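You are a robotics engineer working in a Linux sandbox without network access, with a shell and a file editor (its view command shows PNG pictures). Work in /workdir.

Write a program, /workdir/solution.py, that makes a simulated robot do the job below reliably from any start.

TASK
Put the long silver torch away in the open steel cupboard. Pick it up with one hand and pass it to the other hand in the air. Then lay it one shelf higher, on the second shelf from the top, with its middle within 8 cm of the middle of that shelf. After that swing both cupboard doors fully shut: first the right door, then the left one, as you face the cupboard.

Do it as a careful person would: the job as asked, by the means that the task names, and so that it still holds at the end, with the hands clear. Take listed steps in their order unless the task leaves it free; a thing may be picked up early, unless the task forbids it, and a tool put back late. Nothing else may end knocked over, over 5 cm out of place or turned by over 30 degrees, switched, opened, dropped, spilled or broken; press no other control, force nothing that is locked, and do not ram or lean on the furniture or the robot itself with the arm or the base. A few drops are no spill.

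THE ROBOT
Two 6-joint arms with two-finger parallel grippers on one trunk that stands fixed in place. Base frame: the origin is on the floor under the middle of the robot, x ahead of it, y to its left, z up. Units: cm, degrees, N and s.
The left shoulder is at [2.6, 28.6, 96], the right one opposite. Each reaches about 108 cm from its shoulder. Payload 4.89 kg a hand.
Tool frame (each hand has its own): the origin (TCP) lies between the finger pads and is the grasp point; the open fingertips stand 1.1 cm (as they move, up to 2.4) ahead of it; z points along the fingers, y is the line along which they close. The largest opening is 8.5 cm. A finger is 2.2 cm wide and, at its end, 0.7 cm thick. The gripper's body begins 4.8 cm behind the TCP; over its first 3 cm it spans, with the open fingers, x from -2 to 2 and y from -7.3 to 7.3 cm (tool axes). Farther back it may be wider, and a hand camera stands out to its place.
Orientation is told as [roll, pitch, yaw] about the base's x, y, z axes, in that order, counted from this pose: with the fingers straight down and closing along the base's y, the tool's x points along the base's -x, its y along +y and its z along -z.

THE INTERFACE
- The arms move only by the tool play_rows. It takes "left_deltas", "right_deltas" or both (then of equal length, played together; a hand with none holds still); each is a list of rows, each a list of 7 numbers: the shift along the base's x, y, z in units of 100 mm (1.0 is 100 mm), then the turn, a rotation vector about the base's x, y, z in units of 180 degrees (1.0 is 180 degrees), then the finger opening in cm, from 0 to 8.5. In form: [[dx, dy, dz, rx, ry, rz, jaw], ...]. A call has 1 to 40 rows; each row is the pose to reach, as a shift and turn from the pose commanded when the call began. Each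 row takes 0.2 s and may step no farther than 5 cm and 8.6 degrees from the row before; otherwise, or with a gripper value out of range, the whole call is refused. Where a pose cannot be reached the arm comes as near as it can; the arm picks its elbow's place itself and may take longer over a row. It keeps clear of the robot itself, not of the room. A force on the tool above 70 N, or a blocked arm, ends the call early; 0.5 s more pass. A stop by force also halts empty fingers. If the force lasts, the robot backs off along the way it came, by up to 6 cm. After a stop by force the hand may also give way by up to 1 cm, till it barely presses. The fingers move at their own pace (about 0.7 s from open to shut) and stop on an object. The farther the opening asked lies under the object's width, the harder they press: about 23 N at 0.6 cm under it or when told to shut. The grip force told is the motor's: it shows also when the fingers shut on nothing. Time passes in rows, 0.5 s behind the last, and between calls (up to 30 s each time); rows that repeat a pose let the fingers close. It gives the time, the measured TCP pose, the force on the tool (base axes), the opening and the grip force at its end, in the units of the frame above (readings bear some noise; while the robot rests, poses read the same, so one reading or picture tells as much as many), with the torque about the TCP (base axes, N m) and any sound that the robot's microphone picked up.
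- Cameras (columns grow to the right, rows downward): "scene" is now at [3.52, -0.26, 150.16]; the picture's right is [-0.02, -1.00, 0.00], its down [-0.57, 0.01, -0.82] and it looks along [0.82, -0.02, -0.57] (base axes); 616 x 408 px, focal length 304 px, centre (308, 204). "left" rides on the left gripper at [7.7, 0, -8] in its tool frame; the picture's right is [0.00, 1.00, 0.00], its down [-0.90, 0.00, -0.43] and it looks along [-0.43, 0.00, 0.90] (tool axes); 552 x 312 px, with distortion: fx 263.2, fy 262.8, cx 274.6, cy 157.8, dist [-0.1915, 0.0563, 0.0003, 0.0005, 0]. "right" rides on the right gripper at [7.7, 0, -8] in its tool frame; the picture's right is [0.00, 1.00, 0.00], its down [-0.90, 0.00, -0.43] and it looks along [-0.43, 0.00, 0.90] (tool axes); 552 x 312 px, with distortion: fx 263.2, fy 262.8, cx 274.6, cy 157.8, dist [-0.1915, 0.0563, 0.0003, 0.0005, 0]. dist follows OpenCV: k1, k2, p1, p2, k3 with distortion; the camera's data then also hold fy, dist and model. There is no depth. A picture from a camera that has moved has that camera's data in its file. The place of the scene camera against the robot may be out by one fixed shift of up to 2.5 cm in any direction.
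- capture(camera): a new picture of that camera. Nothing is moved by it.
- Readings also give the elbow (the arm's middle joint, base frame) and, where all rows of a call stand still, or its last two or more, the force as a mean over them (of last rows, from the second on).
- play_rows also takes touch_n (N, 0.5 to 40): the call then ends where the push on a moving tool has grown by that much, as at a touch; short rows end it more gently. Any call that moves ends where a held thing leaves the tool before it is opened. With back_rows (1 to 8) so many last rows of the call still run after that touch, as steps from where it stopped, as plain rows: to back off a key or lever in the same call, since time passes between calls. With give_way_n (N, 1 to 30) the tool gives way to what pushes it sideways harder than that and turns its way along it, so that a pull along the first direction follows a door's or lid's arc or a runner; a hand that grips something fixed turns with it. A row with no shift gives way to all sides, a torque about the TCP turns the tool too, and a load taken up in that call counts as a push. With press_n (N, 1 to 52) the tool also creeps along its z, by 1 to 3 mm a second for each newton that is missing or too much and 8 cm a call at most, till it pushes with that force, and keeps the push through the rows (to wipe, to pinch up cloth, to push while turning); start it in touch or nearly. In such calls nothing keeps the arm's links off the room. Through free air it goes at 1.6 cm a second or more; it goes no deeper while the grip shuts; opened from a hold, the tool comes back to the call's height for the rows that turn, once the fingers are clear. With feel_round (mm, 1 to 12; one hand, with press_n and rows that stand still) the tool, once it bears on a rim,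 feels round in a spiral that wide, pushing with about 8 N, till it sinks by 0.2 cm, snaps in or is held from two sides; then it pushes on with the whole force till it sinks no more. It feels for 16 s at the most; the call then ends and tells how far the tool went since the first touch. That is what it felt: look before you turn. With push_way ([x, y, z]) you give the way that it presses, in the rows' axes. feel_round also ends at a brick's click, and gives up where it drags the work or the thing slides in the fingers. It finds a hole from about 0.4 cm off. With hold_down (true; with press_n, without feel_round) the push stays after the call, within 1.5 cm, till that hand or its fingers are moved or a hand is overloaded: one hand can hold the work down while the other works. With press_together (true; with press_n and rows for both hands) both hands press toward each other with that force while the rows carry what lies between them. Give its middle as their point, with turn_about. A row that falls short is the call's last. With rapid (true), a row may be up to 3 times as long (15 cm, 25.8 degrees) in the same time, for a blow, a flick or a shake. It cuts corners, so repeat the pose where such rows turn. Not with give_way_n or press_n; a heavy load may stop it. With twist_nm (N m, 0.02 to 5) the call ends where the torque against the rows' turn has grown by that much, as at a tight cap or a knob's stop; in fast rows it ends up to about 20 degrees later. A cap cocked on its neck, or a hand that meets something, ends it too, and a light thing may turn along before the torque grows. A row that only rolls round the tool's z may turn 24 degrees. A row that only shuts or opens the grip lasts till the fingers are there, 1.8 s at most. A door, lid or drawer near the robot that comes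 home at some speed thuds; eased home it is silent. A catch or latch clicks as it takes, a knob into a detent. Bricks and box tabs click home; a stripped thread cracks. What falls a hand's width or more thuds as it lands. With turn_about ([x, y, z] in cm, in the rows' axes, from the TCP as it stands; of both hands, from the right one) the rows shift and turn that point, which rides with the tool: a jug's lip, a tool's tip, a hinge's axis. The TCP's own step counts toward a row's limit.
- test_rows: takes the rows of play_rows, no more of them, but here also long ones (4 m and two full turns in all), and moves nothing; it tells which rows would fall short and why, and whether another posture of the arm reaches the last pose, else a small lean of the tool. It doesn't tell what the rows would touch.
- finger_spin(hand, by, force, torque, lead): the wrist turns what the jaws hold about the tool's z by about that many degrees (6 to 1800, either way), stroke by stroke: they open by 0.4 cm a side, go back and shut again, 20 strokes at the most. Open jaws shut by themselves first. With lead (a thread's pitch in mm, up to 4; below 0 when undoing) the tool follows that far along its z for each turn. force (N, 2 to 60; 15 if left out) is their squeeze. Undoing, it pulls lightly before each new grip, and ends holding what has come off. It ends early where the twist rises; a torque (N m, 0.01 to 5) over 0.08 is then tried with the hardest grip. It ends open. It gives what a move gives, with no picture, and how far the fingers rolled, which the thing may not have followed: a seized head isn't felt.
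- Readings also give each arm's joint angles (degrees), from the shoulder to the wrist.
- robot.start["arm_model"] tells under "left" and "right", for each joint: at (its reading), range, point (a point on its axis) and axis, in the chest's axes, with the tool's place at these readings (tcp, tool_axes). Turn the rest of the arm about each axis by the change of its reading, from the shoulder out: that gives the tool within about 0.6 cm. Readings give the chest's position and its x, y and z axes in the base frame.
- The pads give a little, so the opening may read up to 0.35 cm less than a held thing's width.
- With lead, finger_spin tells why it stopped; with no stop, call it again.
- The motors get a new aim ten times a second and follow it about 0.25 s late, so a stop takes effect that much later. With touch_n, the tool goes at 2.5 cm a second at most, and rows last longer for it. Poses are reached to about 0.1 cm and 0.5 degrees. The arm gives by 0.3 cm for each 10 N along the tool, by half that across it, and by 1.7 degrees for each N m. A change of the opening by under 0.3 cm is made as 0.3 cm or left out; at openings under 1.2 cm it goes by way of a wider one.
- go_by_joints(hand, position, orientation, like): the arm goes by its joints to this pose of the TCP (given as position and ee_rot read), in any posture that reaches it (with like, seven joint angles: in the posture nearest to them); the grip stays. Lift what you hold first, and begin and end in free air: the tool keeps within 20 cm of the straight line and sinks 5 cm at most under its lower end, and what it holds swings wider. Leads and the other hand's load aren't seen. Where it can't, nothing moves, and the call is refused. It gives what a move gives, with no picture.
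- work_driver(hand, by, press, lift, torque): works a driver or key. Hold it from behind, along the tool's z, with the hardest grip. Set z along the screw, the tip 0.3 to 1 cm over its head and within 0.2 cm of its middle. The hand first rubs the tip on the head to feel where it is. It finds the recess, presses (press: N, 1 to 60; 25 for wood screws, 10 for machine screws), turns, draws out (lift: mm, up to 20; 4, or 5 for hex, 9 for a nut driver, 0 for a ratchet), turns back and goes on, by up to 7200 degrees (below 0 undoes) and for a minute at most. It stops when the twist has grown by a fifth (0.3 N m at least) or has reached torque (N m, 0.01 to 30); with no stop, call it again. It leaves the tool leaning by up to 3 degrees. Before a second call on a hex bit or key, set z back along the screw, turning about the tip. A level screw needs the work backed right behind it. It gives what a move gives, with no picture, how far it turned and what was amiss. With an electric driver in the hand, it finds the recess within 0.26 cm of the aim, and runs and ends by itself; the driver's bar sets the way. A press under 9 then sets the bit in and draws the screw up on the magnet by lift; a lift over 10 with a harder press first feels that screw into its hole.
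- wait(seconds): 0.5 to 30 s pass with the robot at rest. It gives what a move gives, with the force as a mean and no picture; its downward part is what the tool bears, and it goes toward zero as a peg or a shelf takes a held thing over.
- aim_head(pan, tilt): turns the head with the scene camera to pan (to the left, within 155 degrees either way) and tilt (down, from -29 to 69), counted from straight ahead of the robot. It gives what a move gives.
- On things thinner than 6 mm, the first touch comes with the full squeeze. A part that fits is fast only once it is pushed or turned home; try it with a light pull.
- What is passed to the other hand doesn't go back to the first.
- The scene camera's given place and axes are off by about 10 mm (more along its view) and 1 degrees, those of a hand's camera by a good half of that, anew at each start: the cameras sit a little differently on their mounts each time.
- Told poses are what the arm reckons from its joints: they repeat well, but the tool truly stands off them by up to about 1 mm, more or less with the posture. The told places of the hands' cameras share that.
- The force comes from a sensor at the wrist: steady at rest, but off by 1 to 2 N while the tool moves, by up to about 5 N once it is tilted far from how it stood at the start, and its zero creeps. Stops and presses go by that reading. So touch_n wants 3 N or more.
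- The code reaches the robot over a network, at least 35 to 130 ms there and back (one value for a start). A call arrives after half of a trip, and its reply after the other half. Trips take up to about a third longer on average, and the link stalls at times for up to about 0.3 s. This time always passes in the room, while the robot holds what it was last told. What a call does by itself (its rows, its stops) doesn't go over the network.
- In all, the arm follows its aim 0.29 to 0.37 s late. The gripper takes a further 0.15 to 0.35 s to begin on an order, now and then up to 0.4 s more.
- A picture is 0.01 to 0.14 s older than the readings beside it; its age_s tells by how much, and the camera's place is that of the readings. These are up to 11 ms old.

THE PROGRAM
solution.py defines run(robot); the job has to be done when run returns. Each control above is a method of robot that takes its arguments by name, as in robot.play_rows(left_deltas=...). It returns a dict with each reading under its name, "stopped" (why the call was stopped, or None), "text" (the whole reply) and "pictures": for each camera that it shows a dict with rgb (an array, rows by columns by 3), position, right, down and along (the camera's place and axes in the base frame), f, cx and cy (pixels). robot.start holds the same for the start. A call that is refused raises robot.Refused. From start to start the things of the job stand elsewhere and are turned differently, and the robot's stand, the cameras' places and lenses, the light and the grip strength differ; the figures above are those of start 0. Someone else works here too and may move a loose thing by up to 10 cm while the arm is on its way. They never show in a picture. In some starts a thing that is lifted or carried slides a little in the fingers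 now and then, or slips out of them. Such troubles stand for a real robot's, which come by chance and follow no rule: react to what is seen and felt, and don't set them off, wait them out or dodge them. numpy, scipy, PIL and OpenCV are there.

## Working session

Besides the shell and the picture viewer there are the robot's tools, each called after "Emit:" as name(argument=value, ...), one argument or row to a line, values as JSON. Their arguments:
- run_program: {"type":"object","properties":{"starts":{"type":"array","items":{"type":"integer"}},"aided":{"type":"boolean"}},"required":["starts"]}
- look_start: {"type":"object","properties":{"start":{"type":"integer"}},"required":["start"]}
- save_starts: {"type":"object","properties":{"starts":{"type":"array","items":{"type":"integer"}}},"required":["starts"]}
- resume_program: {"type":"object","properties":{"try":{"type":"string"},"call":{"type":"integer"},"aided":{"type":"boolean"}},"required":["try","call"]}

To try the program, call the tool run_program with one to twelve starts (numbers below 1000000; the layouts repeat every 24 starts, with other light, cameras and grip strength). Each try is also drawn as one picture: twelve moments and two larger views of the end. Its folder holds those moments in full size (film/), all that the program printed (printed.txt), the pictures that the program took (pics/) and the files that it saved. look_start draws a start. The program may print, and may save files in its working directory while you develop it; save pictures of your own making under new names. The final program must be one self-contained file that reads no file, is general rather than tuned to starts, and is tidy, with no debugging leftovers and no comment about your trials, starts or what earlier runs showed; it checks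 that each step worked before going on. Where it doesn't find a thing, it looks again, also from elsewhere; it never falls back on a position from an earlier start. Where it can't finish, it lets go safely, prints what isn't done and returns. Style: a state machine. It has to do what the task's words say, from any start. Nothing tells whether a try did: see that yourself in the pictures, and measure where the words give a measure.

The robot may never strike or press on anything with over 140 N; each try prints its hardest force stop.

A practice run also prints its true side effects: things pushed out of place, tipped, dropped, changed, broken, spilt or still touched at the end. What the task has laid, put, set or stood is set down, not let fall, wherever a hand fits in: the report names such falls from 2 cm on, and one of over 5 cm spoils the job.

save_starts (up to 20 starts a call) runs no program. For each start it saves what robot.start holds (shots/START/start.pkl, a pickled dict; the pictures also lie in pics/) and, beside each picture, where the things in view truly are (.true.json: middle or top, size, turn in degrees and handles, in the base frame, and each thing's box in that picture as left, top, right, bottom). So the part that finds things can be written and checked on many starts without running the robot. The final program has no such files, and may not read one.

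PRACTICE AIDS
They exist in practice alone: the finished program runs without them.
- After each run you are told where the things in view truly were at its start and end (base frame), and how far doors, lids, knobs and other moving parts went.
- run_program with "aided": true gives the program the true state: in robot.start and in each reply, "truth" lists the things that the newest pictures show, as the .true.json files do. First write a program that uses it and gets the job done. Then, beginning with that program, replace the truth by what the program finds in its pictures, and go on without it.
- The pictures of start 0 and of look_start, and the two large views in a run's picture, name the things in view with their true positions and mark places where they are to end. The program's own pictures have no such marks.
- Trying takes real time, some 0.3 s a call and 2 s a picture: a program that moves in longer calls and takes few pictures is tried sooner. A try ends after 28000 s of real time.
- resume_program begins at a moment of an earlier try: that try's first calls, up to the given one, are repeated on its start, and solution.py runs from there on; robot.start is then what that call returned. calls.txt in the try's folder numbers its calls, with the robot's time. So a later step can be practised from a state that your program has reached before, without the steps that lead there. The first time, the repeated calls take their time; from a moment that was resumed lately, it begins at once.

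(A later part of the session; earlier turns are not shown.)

Emit:
run_program(
  starts=[7,20],
  aided=true,
)

```text
start 7: the program ran to its end; ended at 249 s after 68 calls; force stops 0; side effects: none; picture: runs/010_start7/film.png
truly, at the start (base frame, cm): torch middle [78.8, 11.9, 78.1], turned 180.0 degrees; second supply cupboard shelf top [93.5, 0.0, 110.6], turned -90.0 degrees; right supply cupboard door middle [48.8, -45.2, 92.0], turned to 100.0 degrees (shut 0.0, open 105.0); left supply cupboard door middle [48.8, 45.2, 92.0], turned to 100.0 degrees (shut 0.0, open 105.0)
truly, at the end (base frame, cm): torch middle [93.3, -1.5, 112.1], turned -164.0 degrees; second supply cupboard shelf top [93.5, 0.0, 110.6], turned -90.0 degrees; right supply cupboard door middle [70.7, -21.2, 92.0], turned to -0.0 degrees (shut 0.0, open 105.0); left supply cupboard door middle [70.7, 21.2, 92.0], turned to -0.0 degrees (shut 0.0, open 105.0)
truly, parts that move: right supply cupboard door turns from 0 (shut) to 105 (open) degrees: 100 at the start, 0 to 100.9 on the way, -0 at the end; left supply cupboard door turns from 0 (shut) to 105 (open) degrees: 100 at the start, -0 to 104.1 on the way, -0 at the end
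[0] survey hand=None holder=None
   cupboard 93.56 0.06 [ -0.01 100.19  99.76] 5
[14] search hand=None holder=None
   find_torch (array([78.6 , 11.91]), np.float64(-178.7), array([0.59])) | true ([78.8, 11.9, 78.1], 180.0, 0, [75.8, 80.3])
   cupboard 93.51 0.11 [  0.09 100.07  99.61] [[-1, 26], [-10, -25], [-10, -38], [-14, 35], [-14, 22]]
[24] choose hand=None holder=None
   reach right 18.1 [-0.96  1.27  3.7 ] offer
[24] approach hand=right holder=None
   refind_torch (array([78.38, 12.09]), np.float64(-179.6), 0.51) | true ([78.8, 11.9, 78.1], 180.0, 0, [75.8, 80.3])
[51] pick hand=right holder=None
[62] offer hand=right holder=right
   find_hold [-0.96  1.27  3.7 ] -> [-0.55  1.17  3.7 ] m 0.60 mid [ 62.5   19.32 119.15] yaw -121 el 39 | true ([62.2, 18.8, 119.2], -120.0, 134, [111.5, 126.8])
   passing [5.66 1.63 3.99] [ 62.12  18.75 118.42]
[80] take_over hand=right holder=right
   find_hold [5.66 1.63 3.99] -> [4.85 2.26 3.97] m 1.06 mid [ 62.17  18.67 119.32] yaw -121 el 38 | true ([62.2, 18.9, 119.1], -120.0, 135, [111.5, 126.8])
[96] lay hand=left holder=left
   find_hold [5.66 1.63 3.99] -> [5.03 2.78 4.12] m 0.51 mid [ 87.27   0.13 119.29] yaw -178 el 11 | true ([86.9, 0.1, 119.5], -180.0, 152, [114.3, 124.7])
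      SHIFT 1.24 tool frame [2.7  0.03 6.54] expected [3.75 0.   5.87]
[111] lay hand=left holder=left
   find_hold [5.03 2.78 4.12] -> [4.96 2.95 4.13] m 0.51 mid [ 86.67  -2.76 120.15] yaw -166 el 4 | true ([86.3, -2.9, 120.5], -167.0, 155, [116.3, 124.7])
      stopped: stopped in row 13 (left hand): the force on the tool changed by as much as was asked; the commanded pose now l | t 122.5 [[3.3, 4.1, -0.7], [-2.8, 2.3, 2.6]]
   refind_torch (array([93.43, -1.41]), np.float64(-164.5), 0.46) | true ([93.3, -1.5, 112.1], -164.0, 174, [109.0, 115.2])
[128] shut_door hand=left holder=None
      SOUND heard: click
      stopped: stopped in row 16 (right hand): the force on the tool changed by as much as was asked; the commanded pose now  | t 189.5 [[-2.6, -0.4, 0.4], [-4.7, -4.7, 2.0]]
   swing ('right', 'right') 0.15464309163772533
[192] shut_door hand=left holder=None
      SOUND heard: click
      stopped: stopped in row 16 (left hand): the force on the tool changed by as much as was asked; the commanded pose now l | t 241.8 [[-2.7, 6.3, -3.6], [-2.5, -2.0, 1.9]]
   swing ('left', 'left') -0.08759369470519442
[244] withdraw hand=left holder=None

start 20: the program ran to its end; ended at 194 s after 65 calls; force stops 0; side effects: torch is still touched; picture: runs/010_start20/film.png
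truly, at the start (base frame, cm): torch middle [112.2, 34.6, 78.1], turned 139.0 degrees; second supply cupboard shelf top [108.5, 30.0, 110.6], turned -90.0 degrees; right supply cupboard door middle [63.8, -15.2, 92.0], turned to 100.0 degrees (shut 0.0, open 105.0); left supply cupboard door middle [63.8, 75.2, 92.0], turned to 100.0 degrees (shut 0.0, open 105.0)
truly, at the end (base frame, cm): torch middle [99.9, 26.9, 117.3], turned 11.0 degrees; right supply cupboard door middle [64.1, -17.0, 92.0], turned to 105.0 degrees (shut 0.0, open 105.0); left supply cupboard door middle [63.8, 75.2, 92.0], turned to 100.0 degrees (shut 0.0, open 105.0); masking tape middle [95.4, 52.1, 116.8], turned -78.0 degrees; masking tape middle [95.4, 52.1, 114.3], turned -78.0 degrees; masking tape middle [95.4, 52.1, 111.8], turned -78.0 degrees; ear defenders middle [108.5, 30.0, 149.4], turned 0.0 degrees; masking tape middle [95.4, 65.3, 116.8], turned -95.0 degrees; lacing cord spool middle [98.0, 22.0, 79.7], turned 0.0 degrees; lacing cord spool middle [108.5, 0.0, 149.2], turned 0.0 degrees; masking tape middle [95.4, 65.3, 114.3], turned -95.0 degrees; masking tape middle [95.4, 65.3, 111.8], turned -96.0 degrees; lacing cord spool middle [98.0, 9.5, 79.7], turned 0.0 degrees
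truly, parts that move: right supply cupboard door turns from 0 (shut) to 105 (open) degrees: 100 at the start, 100 to 105 on the way, 105 at the end; left supply cupboard door turns from 0 (shut) to 105 (open) degrees: 100 at the start, 100 to 100 on the way, 100 at the end
r=None
   reach left 15.5 [6.15 1.11 3.78] relay
[49] approach hand=left holder=None
   refind_torch (array([111.92,  34.88]), np.float64(140.2), 0.48) | true ([112.2, 34.6, 78.1], 139.0, 0, [75.8, 80.3])
[63] pick hand=left holder=None
[74] relay hand=left holder=left
   find_hold [6.15 1.11 3.78] -> [6.59 0.91 3.98] m 0.50 mid [90.99 26.85 85.98] yaw -156 el 15 | true ([90.9, 26.9, 86.8], -156.0, 17, [83.4, 90.2])
      stopped: stopped in row 10 (left hand): the force on the tool changed by as much as was asked; the commanded pose now l | t 94.8 [[-1.7, 0.8, -0.3], [0.1, -0.1, 0.2]]
   refind_torch (array([93.19, 28.19]), np.float64(25.9), 0.36) | true ([92.8, 28.5, 78.0], -156.0, 36, [74.9, 81.2])
[100] choose hand=left holder=None
   reach right 15.4 [ 6.08  2.   -0.96] offer
[100] approach hand=right holder=None
   refind_torch (array([97.45, 30.34]), np.float64(-157.8), 0.34) | true ([92.8, 28.5, 78.0], -156.0, 36, [74.9, 81.2])
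[124] pick hand=right holder=None
[136] offer hand=right holder=right
   find_hold [ 6.08  2.   -0.96] -> [ 5.65  2.97 -0.99] m 0.89 mid [69.49 43.32 99.35] yaw -124 el -43 | true ([69.1, 43.1, 99.4], -123.0, 57, [91.4, 107.4])
   passing [-4.22  1.91  2.41] [65.08 37.9  94.87]
[149] take_over hand=right holder=right
   find_hold [-4.22  1.91  2.41] -> [-3.33  2.78  2.26] m 0.69 mid [69.2  43.9  98.99] yaw -128 el -53 | true ([68.8, 43.8, 98.8], -126.0, 61, [90.3, 107.3])
      SHIFT 1.17 tool frame [-2.38 -0.29  5.58] expected [-3.14  0.    4.74]
[165] lay hand=left holder=left
   find_hold [-3.33  2.78  2.26] -> [-7.38 -0.04  1.26] m 0.50 mid [100.98  32.73 117.94] yaw -33 el -54 | true ([101.0, 32.5, 118.5], -28.0, 63, [110.1, 126.9])
      SHIFT 4.17 tool frame [ 1.79 -0.27  6.75] expected [-2.12  0.    5.34]
[185] lay hand=left holder=left
   find_hold [-7.38 -0.04  1.26] -> [-9.74  4.11  2.04] m 0.23 mid [105.29  27.87 112.71] yaw 13 el -40 | true ([99.9, 26.9, 117.3], 11.0, 129, [109.8, 124.7])
      SHIFT 3.49 tool frame [-1.16 -0.25  6.44] expected [2.28 0.   6.98]
[194] lay hand=left holder=left
Trying again: no way for the left arm
[194] lay hand=left holder=left
Trying again: no way for the left arm
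[194] lay hand=left holder=left
Trying again: no way for the left arm
[194] lay hand=left holder=left
Trying again: no way for the left arm
[194] lay hand=left holder=left
Trying again: no way for the left arm
[194] lay hand=left holder=left
Trying again: no way for the left arm
Not done: the step 'lay' keeps failing
```

```bash
cd /workdir && ls && ls src dev tools runs && wc -l src/*.py && cat build.sh
```

```text
build.sh
dev
pics
runs
shots
solution.py
src
start0
tools
dev:
cheat.py
debug.py
explore1.py
explore2.py
things.pkl

runs:
002_start1
004_start4
005_start1
006_start25
007_start23
008_start0
009_start0
009_start5
010_start20
010_start7

src:
00_head.py
10_arm.py
20_body.py
30_cupboard.py
40_motion.py
50_view.py
55_fit.py
60_things.py
70_holds.py
75_plans.py
90_task.py

tools:
d.py
fake.py
fing.py
fing2.py
fitdims.py
fitdims2.py
g.py
lib.py
mont.py
show_fit.py
t_dbg.py
t_list.py
t_loc.py
t_place.py
t_plan.py
t_plan2.py
t_reach.py
t_things.py
t_thr.py
    8 src/00_head.py
  101 src/10_arm.py
  177 src/20_body.py
   55 src/30_cupboard.py
   87 src/40_motion.py
  130 src/50_view.py
  198 src/55_fit.py
  184 src/60_things.py
   72 src/70_holds.py
  199 src/75_plans.py
  370 src/90_task.py
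 1581 total
#!/bin/bash
# usage: build.sh [extra files appended]
cd /workdir; cat src/*.py "$@" > solution.py; cat src/*.py > tools/lib.py
```

```bash
cd /workdir && cat src/00_head.py src/10_arm.py src/20_body.py src/30_cupboard.py src/40_motion.py
```

```text
from collections import Counter, namedtuple
from itertools import product

import numpy as np
import cv2
from scipy import ndimage
from scipy.spatial.transform import Rotation

# ---------------------------------------------------------------- geometry

UP = np.array([0.0, 0.0, 1.0])


def unit(v):
    v = np.asarray(v, float)
    return v / np.linalg.norm(v, axis=-1, keepdims=True)


def turn(axis, angle):
    """Rotation matrices about base axis 0, 1 or 2, for one angle or many."""
    angle = np.asarray(angle, float)
    i, j = (axis + 1) % 3, (axis + 2) % 3
    out = np.zeros(angle.shape + (3, 3))
    out[..., axis, axis] = 1.0
    out[..., i, i] = out[..., j, j] = np.cos(angle)
    out[..., j, i] = np.sin(angle)
    out[..., i, j] = -out[..., j, i]
    return out


def apply(rot, vec):
    return (rot @ np.asarray(vec, float)[..., None])[..., 0]


def tool_frame(along, closing):
    """Tool axes (as columns) from the fingers' direction and their closing line."""
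    z = unit(along)
    y = unit(closing - np.sum(closing * z, -1, keepdims=True) * z)
    return np.stack([np.cross(y, z), y, z], -1)


def straight(tcp, rot, tcp2, rot2, shares):
    """Poses on the straight way from one pose to another."""
    spin = Rotation.from_matrix(rot2 @ rot.T).as_rotvec()
    return tcp + shares[:, None] * (tcp2 - tcp), Rotation.from_rotvec(shares[:, None] * spin).as_matrix() @ rot


def wrap(angle):
    return (angle + np.pi) % (2 * np.pi) - np.pi


# ---------------------------------------------------------------- the arms

HANDS = ("left", "right")
OTHER = {"left": "right", "right": "left"}
SIDE = {"left": 1.0, "right": -1.0}
FINGERS_DOWN = np.diag([-1.0, 1.0, -1.0])
UPPER_ARM, FOREARM, WRIST_OFFSET, WRIST_LINK, TOOL_LENGTH = 42.5, 39.2, 13.4, 10.0, 24.22
# One family of postures, clear of the joint stops and of the singular poses.
JOINT_LOW = np.radians([-100.0, -75.0, 9.0, -60.0, 14.0, -172.0])
JOINT_HIGH = np.radians([100.0, 104.0, 152.0, 268.0, 164.0, 172.0])
LENS_PLACE = np.array([7.7, 0.0, -8.0])
LENS_AXES = np.array([[0.0, 1.0, 0.0], [-0.903, 0.0, -0.429], [-0.429, 0.0, 0.903]])
JAW_OPEN = 8.5


def arm_root(hand):
    return np.array([6.0, 42.0 * SIDE[hand], 96.0])


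def arm_frames(hand, q):
    """Key points and axes of the arm for joint angles q (... x 6, radians)."""
    m = SIDE[hand]
    q = np.asarray(q, float)
    plane = turn(2, -m * q[..., 0])
    ahead, inward = plane[..., 0], -m * plane[..., 1]
    lean, reach = q[..., 1, None], (q[..., 1] + q[..., 2])[..., None]
    elbow = arm_root(hand) + UPPER_ARM * (np.sin(lean) * ahead + np.cos(lean) * UP)
    wrist = elbow + FOREARM * (np.sin(reach) * ahead + np.cos(reach) * UP)
    link = plane @ turn(1, q[..., 1] + q[..., 2] - q[..., 3])
    rot = link @ turn(0, m * (q[..., 4] - np.pi / 2)) @ turn(2, m * q[..., 5]) @ FINGERS_DOWN
    tcp = wrist + WRIST_OFFSET * inward + WRIST_LINK * link[..., 0] + TOOL_LENGTH * rot[..., 2]
    return elbow, wrist, inward, link[..., 0], tcp, rot


def forward(hand, q):
    return arm_frames(hand, q)[4:]


def inverse(hand, tcp, rot):
    """Joint angles for tool poses; NaN where the posture family has none."""
    m = SIDE[hand]
    centre = tcp - TOOL_LENGTH * rot[..., 2] - arm_root(hand)
    radius = np.hypot(centre[..., 0], centre[..., 1])
    with np.errstate(invalid="ignore"):
        q1 = -m * np.arctan2(centre[..., 1], centre[..., 0]) - np.arcsin(WRIST_OFFSET / radius)
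        local = turn(2, m * q1) @ rot @ FINGERS_DOWN
        q5 = np.pi / 2 - m * np.arcsin(np.clip(local[..., 1, 2], -1, 1))
        pitch = np.arctan2(local[..., 0, 2], local[..., 2, 2])
        q6 = m * np.arctan2(local[..., 1, 0], local[..., 1, 1])
        out = np.sqrt(radius ** 2 - WRIST_OFFSET ** 2) - WRIST_LINK * np.cos(pitch)
        high = centre[..., 2] + WRIST_LINK * np.sin(pitch)
        q3 = np.arccos((out ** 2 + high ** 2 - UPPER_ARM ** 2 - FOREARM ** 2) / (2 * UPPER_ARM * FOREARM))
        q2 = np.arctan2(out, high) - np.arctan2(FOREARM * np.sin(q3), UPPER_ARM + FOREARM * np.cos(q3))
        middle = (JOINT_LOW[3] + JOINT_HIGH[3]) / 2
        q4 = middle + wrap(q2 + q3 - pitch - middle)
        q = np.stack([q1, q2, q3, q4, q5, q6], -1)
        good = np.all((q >= JOINT_LOW) & (q <= JOINT_HIGH), -1) & (radius > WRIST_OFFSET + 1.2)
    return np.where(good[..., None], q, np.nan)

def fingertip_reach(jaw):
    """How far the fingertips stand ahead of the TCP at this opening."""
    return 2.42 - 5.75 + np.sqrt(5.75 ** 2 - (jaw / 2 - 0.57) ** 2)


def hand_balls(jaw):
    """Balls (x, y, z, radius; tool axes) that cover the hand; the 24 for the pads come first."""
    tip, face = fingertip_reach(jaw), jaw / 2
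    knuckle = 5.5 + 0.7 * jaw / JAW_OPEN, -6.4 - 2.4 * jaw / JAW_OPEN
    pads = [(x, s * (face + 0.37), tip - back, 0.37)
            for s in (-1, 1) for x in (-0.85, 0.0, 0.85) for back in (0.25, 1.2, 2.2, 3.2)]
    rest = [(0, 0, -17.5, 4.4), (0, 0, -14.5, 4.3), (0, 0, -11.5, 4.2), (0, 0, -9.3, 3.6),
            (8.35, 0, -9.4, 2.5), (6.0, 0, -11.0, 1.7)]
    for s in (-1, 1):
        rest += [(0, s * 2.3, -8.6, 2.7), (0, s * knuckle[0], knuckle[1], 1.5),
                 (0, s * (knuckle[0] + face + 2.4) / 2, (knuckle[1] + tip - 5.1) / 2, 1.4),
                 (0, s * (face + 2.2), tip - 5.1, 1.3)]
        for x in (-1, 1):
            rest += [(x * 1.0, s * (face + 0.9), tip - 4.6, 0.95), (x * 1.1, s * (face / 2 + 1.1), tip / 2 - 6.2, 1.0)]
    return np.array(pads + rest)


PAD_BALLS = 24
# (share of the upper arm, share of the forearm, inward, along the wrist link, along the tool, radius)
ARM_BALLS = np.array(
    [(u, 0, 13.8, 0, 0, 5.2) for u in np.linspace(0.12, 0.88, 7)]
    + [(1, 0, 15.2, 0, 0, 6.4), (1, 0, 8.5, 0, 0, 6.2), (1, 0, 2.2, 0, 0, 6.0), (1, 0.13, 0.7, 0, 0, 5.2)]
    + [(1, v, 0.7, 0, 0, 4.2) for v in np.linspace(0.25, 0.9, 7)]
    + [(1, 1, -1.2, 0, 0, 4.6), (1, 1, 3.5, 0, 0, 4.5), (1, 1, 8.5, 0, 0, 4.4), (1, 1, 13.4, -1.4, 0, 4.6),
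       (1, 1, 13.4, 4.5, 0, 4.4), (1, 1, 13.4, 10.0, -1.4, 4.6), (1, 1, 13.4, 10.0, 3.0, 4.5)])
OWN_BALLS = 16  # so many of them, from the shoulder on, can be struck by the arm's own hand


def body_balls(hand, q, jaw, load=None):
    """Centres and radii of the balls that cover the arm, the hand and what it holds."""
    elbow, wrist, inward, link, tcp, rot = arm_frames(hand, q)
    root = arm_root(hand)
    spans = np.stack([elbow - root, wrist - elbow, inward, link, rot[..., 2]], -2)
    tool = hand_balls(jaw) if load is None else np.vstack([hand_balls(jaw), load])
    centres = np.concatenate([root + ARM_BALLS[:, :5] @ spans,
                              tcp[..., None, :] + tool[:, :3] @ np.swapaxes(rot, -1, -2)], -2)
    return centres, np.concatenate([ARM_BALLS[:, 5], tool[:, 3]])


def ball_gap(centres, radii, others, other_radii):
    """Smallest gap between two sets of balls, for each leading index."""
    square = ((centres ** 2).sum(-1)[..., :, None] + (others ** 2).sum(-1)[..., None, :]
              - 2 * centres @ np.swapaxes(others, -1, -2))
    return (np.sqrt(np.maximum(square, 0)) - radii[:, None] - other_radii).min((-1, -2))


def prism(x, y, half_x, half_y, low, high, yaw=0.0, rounding=0.0):
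    """An upright block; rounding widens it all round, so that it can be a cylinder too."""
    return [x, y, half_x, half_y, low, high, yaw, rounding]


def prism_gaps(centres, radii, prisms):
    """Gap of each ball to the nearest block."""
    x, y, half_x, half_y, low, high, yaw, rounding = np.asarray(prisms, np.float32).T
    centres = centres.astype(np.float32)
    dx, dy, z = centres[..., 0, None] - x, centres[..., 1, None] - y, centres[..., 2, None]
    u = np.abs(dx * np.cos(yaw) + dy * np.sin(yaw)) - half_x
    v = np.abs(dy * np.cos(yaw) - dx * np.sin(yaw)) - half_y
    flat = np.hypot(np.maximum(u, 0), np.maximum(v, 0)) + np.minimum(np.maximum(u, v), 0) - rounding
    tall = np.maximum(low - z, z - high)
    gap = np.hypot(np.maximum(flat, 0), np.maximum(tall, 0)) + np.minimum(np.maximum(flat, tall), 0)
    return gap.min(-1) - radii


TRUNK = [prism(1, 0, 15, 62, 72, 81), prism(0, 0, 12, 12, 0, 75), prism(-8, 0, 0, 0, 80, 150, rounding=4),
         prism(-2, 0, 0, 0, 141, 162, rounding=11)]


class Space(namedtuple("Space", "hand prisms jaw load balls", defaults=(None, None))):
    """What one arm has to keep clear of: blocks, the trunk, itself and balls such as the other arm."""

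    def gap(self, q):
        """The smallest gap in cm for each row of joint angles; very negative where q is NaN."""
        q = np.asarray(q, float)
        flat = q.reshape(-1, 6)
        out = np.full(len(flat), -99.0)
        known = np.flatnonzero(~np.isnan(flat[:, 0]))
        for part in np.array_split(known, len(known) // 400 + 1):
            if len(part):
                out[part] = self._gap(flat[part])
        return out.reshape(q.shape[:-1])

    def _gap(self, q):
        centres, radii = body_balls(self.hand, q, self.jaw, self.load)
        first = len(ARM_BALLS)
        near = prism_gaps(centres, radii, self.prisms)
        mount = prism(6, 42 * SIDE[self.hand], 0, 0, 80, 103, rounding=7)
        trunk = prism_gaps(centres[:, 7:], radii[7:], TRUNK + [mount])
        own = ball_gap(centres[:, first:], radii[first:], centres[:, :OWN_BALLS], radii[:OWN_BALLS])
        out = np.minimum(np.minimum(near.min(1), trunk.min(1)), own)
        if self.balls is not None:
            out = np.minimum(out, ball_gap(centres, radii, self.balls[:, :3], self.balls[:, 3]))
        lean, reach = q[:, 1], q[:, 1] + q[:, 2]
        ahead = UPPER_ARM * np.sin(lean) + FOREARM * np.sin(reach) + WRIST_LINK * np.cos(reach - q[:, 3])
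        return np.minimum(out, 3.0 * (ahead - 7.0))  # the wrist stays off the shoulder's axis


# ---------------------------------------------------------------- paths in joint space

JOINT_SWEEP = np.array([90.0, 90.0, 60.0, 30.0, 28.0, 11.0])  # cm that a radian of each joint may move things
TUCKED = np.radians([-26.0, 51.5, 28.0, 90.0, -40.0])  # so folded, the arm turns past the edge of an open door


def span(a, b):
    return np.linalg.norm((b - a) * JOINT_SWEEP, axis=-1)


def between(a, b, step=2.0):
    return np.linspace(a, b, int(span(a, b) / step) + 2)


def find_path(space, start, goal, rng, room, tries=700):
    """Waypoints from start to goal with room to spare, which may shrink toward both ends; None if none is found."""
    ends = np.array([start, goal])
    end_gaps = space.gap(ends) - 0.15

    def free(q):
        need = np.minimum(room, (end_gaps + 0.08 * np.maximum(span(q[:, None], ends) - 3.0, 0)).min(1))
        return space.gap(q) >= need

    def advance(a, b):
        points = between(a, b)[1:]
        for i in range(0, len(points), 16):
            good = free(points[i:i + 16])
            if not good.all():
                last = i + int(np.argmin(good)) - 1
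                return (points[last] if last >= 0 else None), False
        return b, True

    def grow(tree, target, limit):
        nodes, parents = tree
        i = int(np.argmin(span(np.array(nodes), target)))
        share = min(1.0, limit / max(span(nodes[i], target), 1e-9))
        new, whole = advance(nodes[i], nodes[i] + share * (target - nodes[i]))
        if new is not None:
            nodes.append(new)
            parents.append(i)
        return new, whole and share == 1.0

    def branch(tree):
        i, out = len(tree[0]) - 1, []
        while i >= 0:
            out.append(tree[0][i])
            i = tree[1][i]
        return out

    if advance(start, goal)[1]:
        return [start, goal]
    trees = [([start], [-1]), ([goal], [-1])]
    for n in range(tries):
        mine, theirs = trees[n % 2], trees[1 - n % 2]
        target, kind = rng.uniform(JOINT_LOW, JOINT_HIGH), rng.random()
        if kind < 0.2:
            target[1:] = TUCKED
        elif kind < 0.65:
            target = mine[0][rng.integers(len(mine[0]))] + rng.normal(0, 0.35, 6)
        new, _ = grow(mine, np.clip(target, JOINT_LOW, JOINT_HIGH), 45.0)
        if new is not None and grow(theirs, new, 1e9)[1]:
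            break
    else:
        return None
    path = branch(trees[0])[::-1] + branch(trees[1])[1:]
    for _ in range(70):
        if len(path) < 3:
            break
        i, j = np.sort(rng.choice(len(path) - 1, 2, replace=False))
        a = path[i] + rng.random() * (path[i + 1] - path[i]) * rng.integers(2)
        b = path[j + 1] + rng.random() * (path[j] - path[j + 1]) * rng.integers(2)
        if advance(a, b)[1]:
            path = path[:i + 1] + [p for p in (a, b) if min(span(p, path[i]), span(p, path[j + 1])) > 1e-6] + path[j + 1:]
    return path

# ---------------------------------------------------------------- the cupboard

TORCH_SHELF, GOAL_SHELF, TOP_SHELF = 75.8, 110.6, 145.4
SHELF_LEVELS = (41.0, TORCH_SHELF, GOAL_SHELF, TOP_SHELF)
SHELF_LIP, SHELF_FRONT, SHELF_BACK, SHELF_HALF = 2.4, -20.7, 21.0, 42.4
HINGE_X, HINGE_Y, DOOR_WIDTH, DOOR_TOP = -23.7, 42.4, 42.1, 177.0
DOOR_FRONT, DOOR_BACK = -0.05, -1.85  # its two faces, from the hinge outward
DOOR_FOOT, SILL_X, SILL_Z, WALL_Y = 7.2, -22.9, 0.0, -94.0


class Cupboard:
    """Its own frame lies under the middle of the shelves, x toward the back, y to the left."""

    def __init__(self, x, y, yaw, doors):
        self.x, self.y, self.yaw, self.doors = x, y, yaw, dict(doors)

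    def to_base(self, points):
        return np.asarray(points, float) @ turn(2, self.yaw).T + [self.x, self.y, 0.0]

    def from_base(self, points):
        return (np.asarray(points, float) - [self.x, self.y, 0.0]) @ turn(2, self.yaw)

    def block(self, x0, x1, y0, y1, low, high):
        x, y, _ = self.to_base([(x0 + x1) / 2, (y0 + y1) / 2, 0.0])
        return prism(x, y, (x1 - x0) / 2, (y1 - y0) / 2, low, high, self.yaw)

    def door_axes(self, side, angle):
        """The hinge, the way from it to the free edge, and the way out of the door's front."""
        m, rot = SIDE[side], turn(2, self.yaw)
        return (self.to_base([HINGE_X, m * HINGE_Y, 0.0]), rot @ [-np.sin(angle), -m * np.cos(angle), 0.0],
                rot @ [-np.cos(angle), m * np.sin(angle), 0.0])

    def door_prisms(self, side, angle=None):
        hinge, along, out = self.door_axes(side, self.doors[side] if angle is None else angle)
        yaw = np.arctan2(along[1], along[0])
        leaf = hinge + along * DOOR_WIDTH / 2 + out * (DOOR_FRONT + DOOR_BACK) / 2
        handle = hinge + along * 37.8 + out * 2.5
        return [prism(*leaf[:2], DOOR_WIDTH / 2, (DOOR_FRONT - DOOR_BACK) / 2, 0, DOOR_TOP, yaw),
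                prism(*handle[:2], 1.2, 2.7, 95, 115, yaw)]

    def prisms(self, without=None, spare=0.7, worked=None):
        """Its blocks, but for one door; the shelf that is worked on is thinned, since a hand has to come near it."""
        out = [self.block(SHELF_FRONT - spare, SHELF_BACK, -SHELF_HALF, SHELF_HALF, z - SHELF_LIP, z - 2.3 * (z == worked))
               for z in SHELF_LEVELS]
        out += [self.block(HINGE_X + 1.8 - spare, SHELF_BACK, -SHELF_HALF - 2, -SHELF_HALF + spare, 0, DOOR_TOP),
                self.block(HINGE_X + 1.8 - spare, SHELF_BACK, SHELF_HALF - spare, SHELF_HALF + 2, 0, DOOR_TOP),
                self.block(SHELF_BACK - 1, SHELF_BACK + 9, -200, 200, 0, 300),
                self.block(HINGE_X + 1.8 - spare, SHELF_BACK, -SHELF_HALF, SHELF_HALF, DOOR_TOP - 5, DOOR_TOP + 2),
                self.block(-300, SHELF_BACK, WALL_Y - 20, WALL_Y, 0, 300),
                self.block(HINGE_X - 14, SHELF_BACK, SHELF_HALF + 12, 200, 0, 200)]
        for side in HANDS:
            if side != without:
                out += self.door_prisms(side)
        return out

# ---------------------------------------------------------------- moving the robot

class Arms:
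    """Plays paths on the robot and keeps its latest readings."""

    def __init__(self, robot):
        self.robot = robot
        self.readings = dict(robot.start)
        self.jaw = {hand: min(JAW_OPEN, robot.start[hand + "_gripper_width"]) for hand in HANDS}

    def note(self, reply):
        self.readings.update(reply)
        return reply

    def pose(self, hand):
        rot = Rotation.from_euler("xyz", self.readings[hand + "_ee_rot"], degrees=True).as_matrix()
        return np.array(self.readings[hand + "_position"], float), rot @ FINGERS_DOWN

    def joints(self, hand):
        return np.radians(np.delete(self.readings[hand + "_joint angles"], 2))

    def width(self, hand):
        return self.readings[hand + "_gripper_width"]

    def force(self, hand):
        return np.array(self.readings[hand + "_contact_force"], float)

    def wait(self, seconds=0.5):
        self.note(self.robot.wait(seconds=seconds))

    def play(self, hand, tcps, rots, jaw=None, **options):
        """Plays poses as rows; gives why it stopped early, or None."""
        if jaw is not None:
            self.jaw[hand] = jaw
        for first in range(0, len(tcps), 40):
            tcp, rot = self.pose(hand)
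            shift = (tcps[first:first + 40] - tcp) / 10.0
            spin = Rotation.from_matrix(rots[first:first + 40] @ rot.T).as_rotvec() / np.pi
            rows = np.column_stack([shift, spin, np.full(len(shift), self.jaw[hand])])
            reply = self.note(self.robot.play_rows(**{hand + "_deltas": rows.round(5).tolist()}, **options))
            if reply["stopped"]:
                return reply["stopped"]
        return None

    def follow(self, hand, path, jaw=None, pace=1.0):
        """Goes through joint waypoints, slowing down at each of them."""
        dense = np.vstack([between(a, b, 0.25)[1:] for a, b in zip(path[:-1], path[1:])])
        dense = np.vstack([path[0], dense])
        tcps, rots = forward(hand, dense)
        steps = np.diff(dense, axis=0)
        spins = Rotation.from_matrix(rots[1:] @ np.swapaxes(rots[:-1], 1, 2)).magnitude()
        cost = np.maximum.reduce([np.linalg.norm(np.diff(tcps, axis=0), axis=1) / 3.8, spins / np.radians(7.0),
                                  np.abs(steps).max(1) / np.radians(7.0)]) / pace
        done = np.concatenate([[0], np.cumsum(cost)])
        corners = [0.0, done[-1]] + [done[np.argmin(span(dense, corner))] for corner in path[1:-1]]
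        nearness = np.abs(done[1:, None] - np.array(corners)).min(1)
        clock = np.concatenate([[0], np.cumsum(cost / np.clip(0.35 + 0.45 * nearness, 0, 1))])
        for first, last in self._stretches(clock, rots):
            ticks = np.linspace(clock[first], clock[last], int(np.ceil(clock[last] - clock[first] + 1e-6)) + 1)[1:]
            rows = np.column_stack([np.interp(ticks, clock, dense[:, j]) for j in range(6)])
            stopped = self.play(hand, *forward(hand, rows), jaw)
            if stopped:
                return stopped
        return None

    @staticmethod
    def _stretches(clock, rots):
        """Cuts a path into calls of under 40 rows that turn the tool by well under half a turn."""
        first = 0
        while first < len(clock) - 1:
            turned = Rotation.from_matrix(rots[first:] @ rots[first].T).magnitude()
            over = np.flatnonzero((clock[first:] - clock[first] > 38.0) | (turned > 2.8))
            last = first + over[0] if len(over) else len(clock) - 1
            yield first, last
            first = last

    def line(self, hand, tcp, rot, step=1.5, jaw=None, **options):
        """Goes straight to a pose."""
        here, now = self.pose(hand)
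        count = int(max(np.linalg.norm(tcp - here) / step, Rotation.from_matrix(rot @ now.T).magnitude() / 0.07)) + 1
        return self.play(hand, *straight(here, now, tcp, rot, np.linspace(0, 1, count + 1)[1:]), jaw, **options)

    def grip(self, hand, jaw):
        """Sets the opening and waits for the fingers."""
        tcp, rot = self.pose(hand)
        return self.play(hand, np.tile(tcp, (4, 1)), np.tile(rot, (4, 1, 1)), jaw)
```

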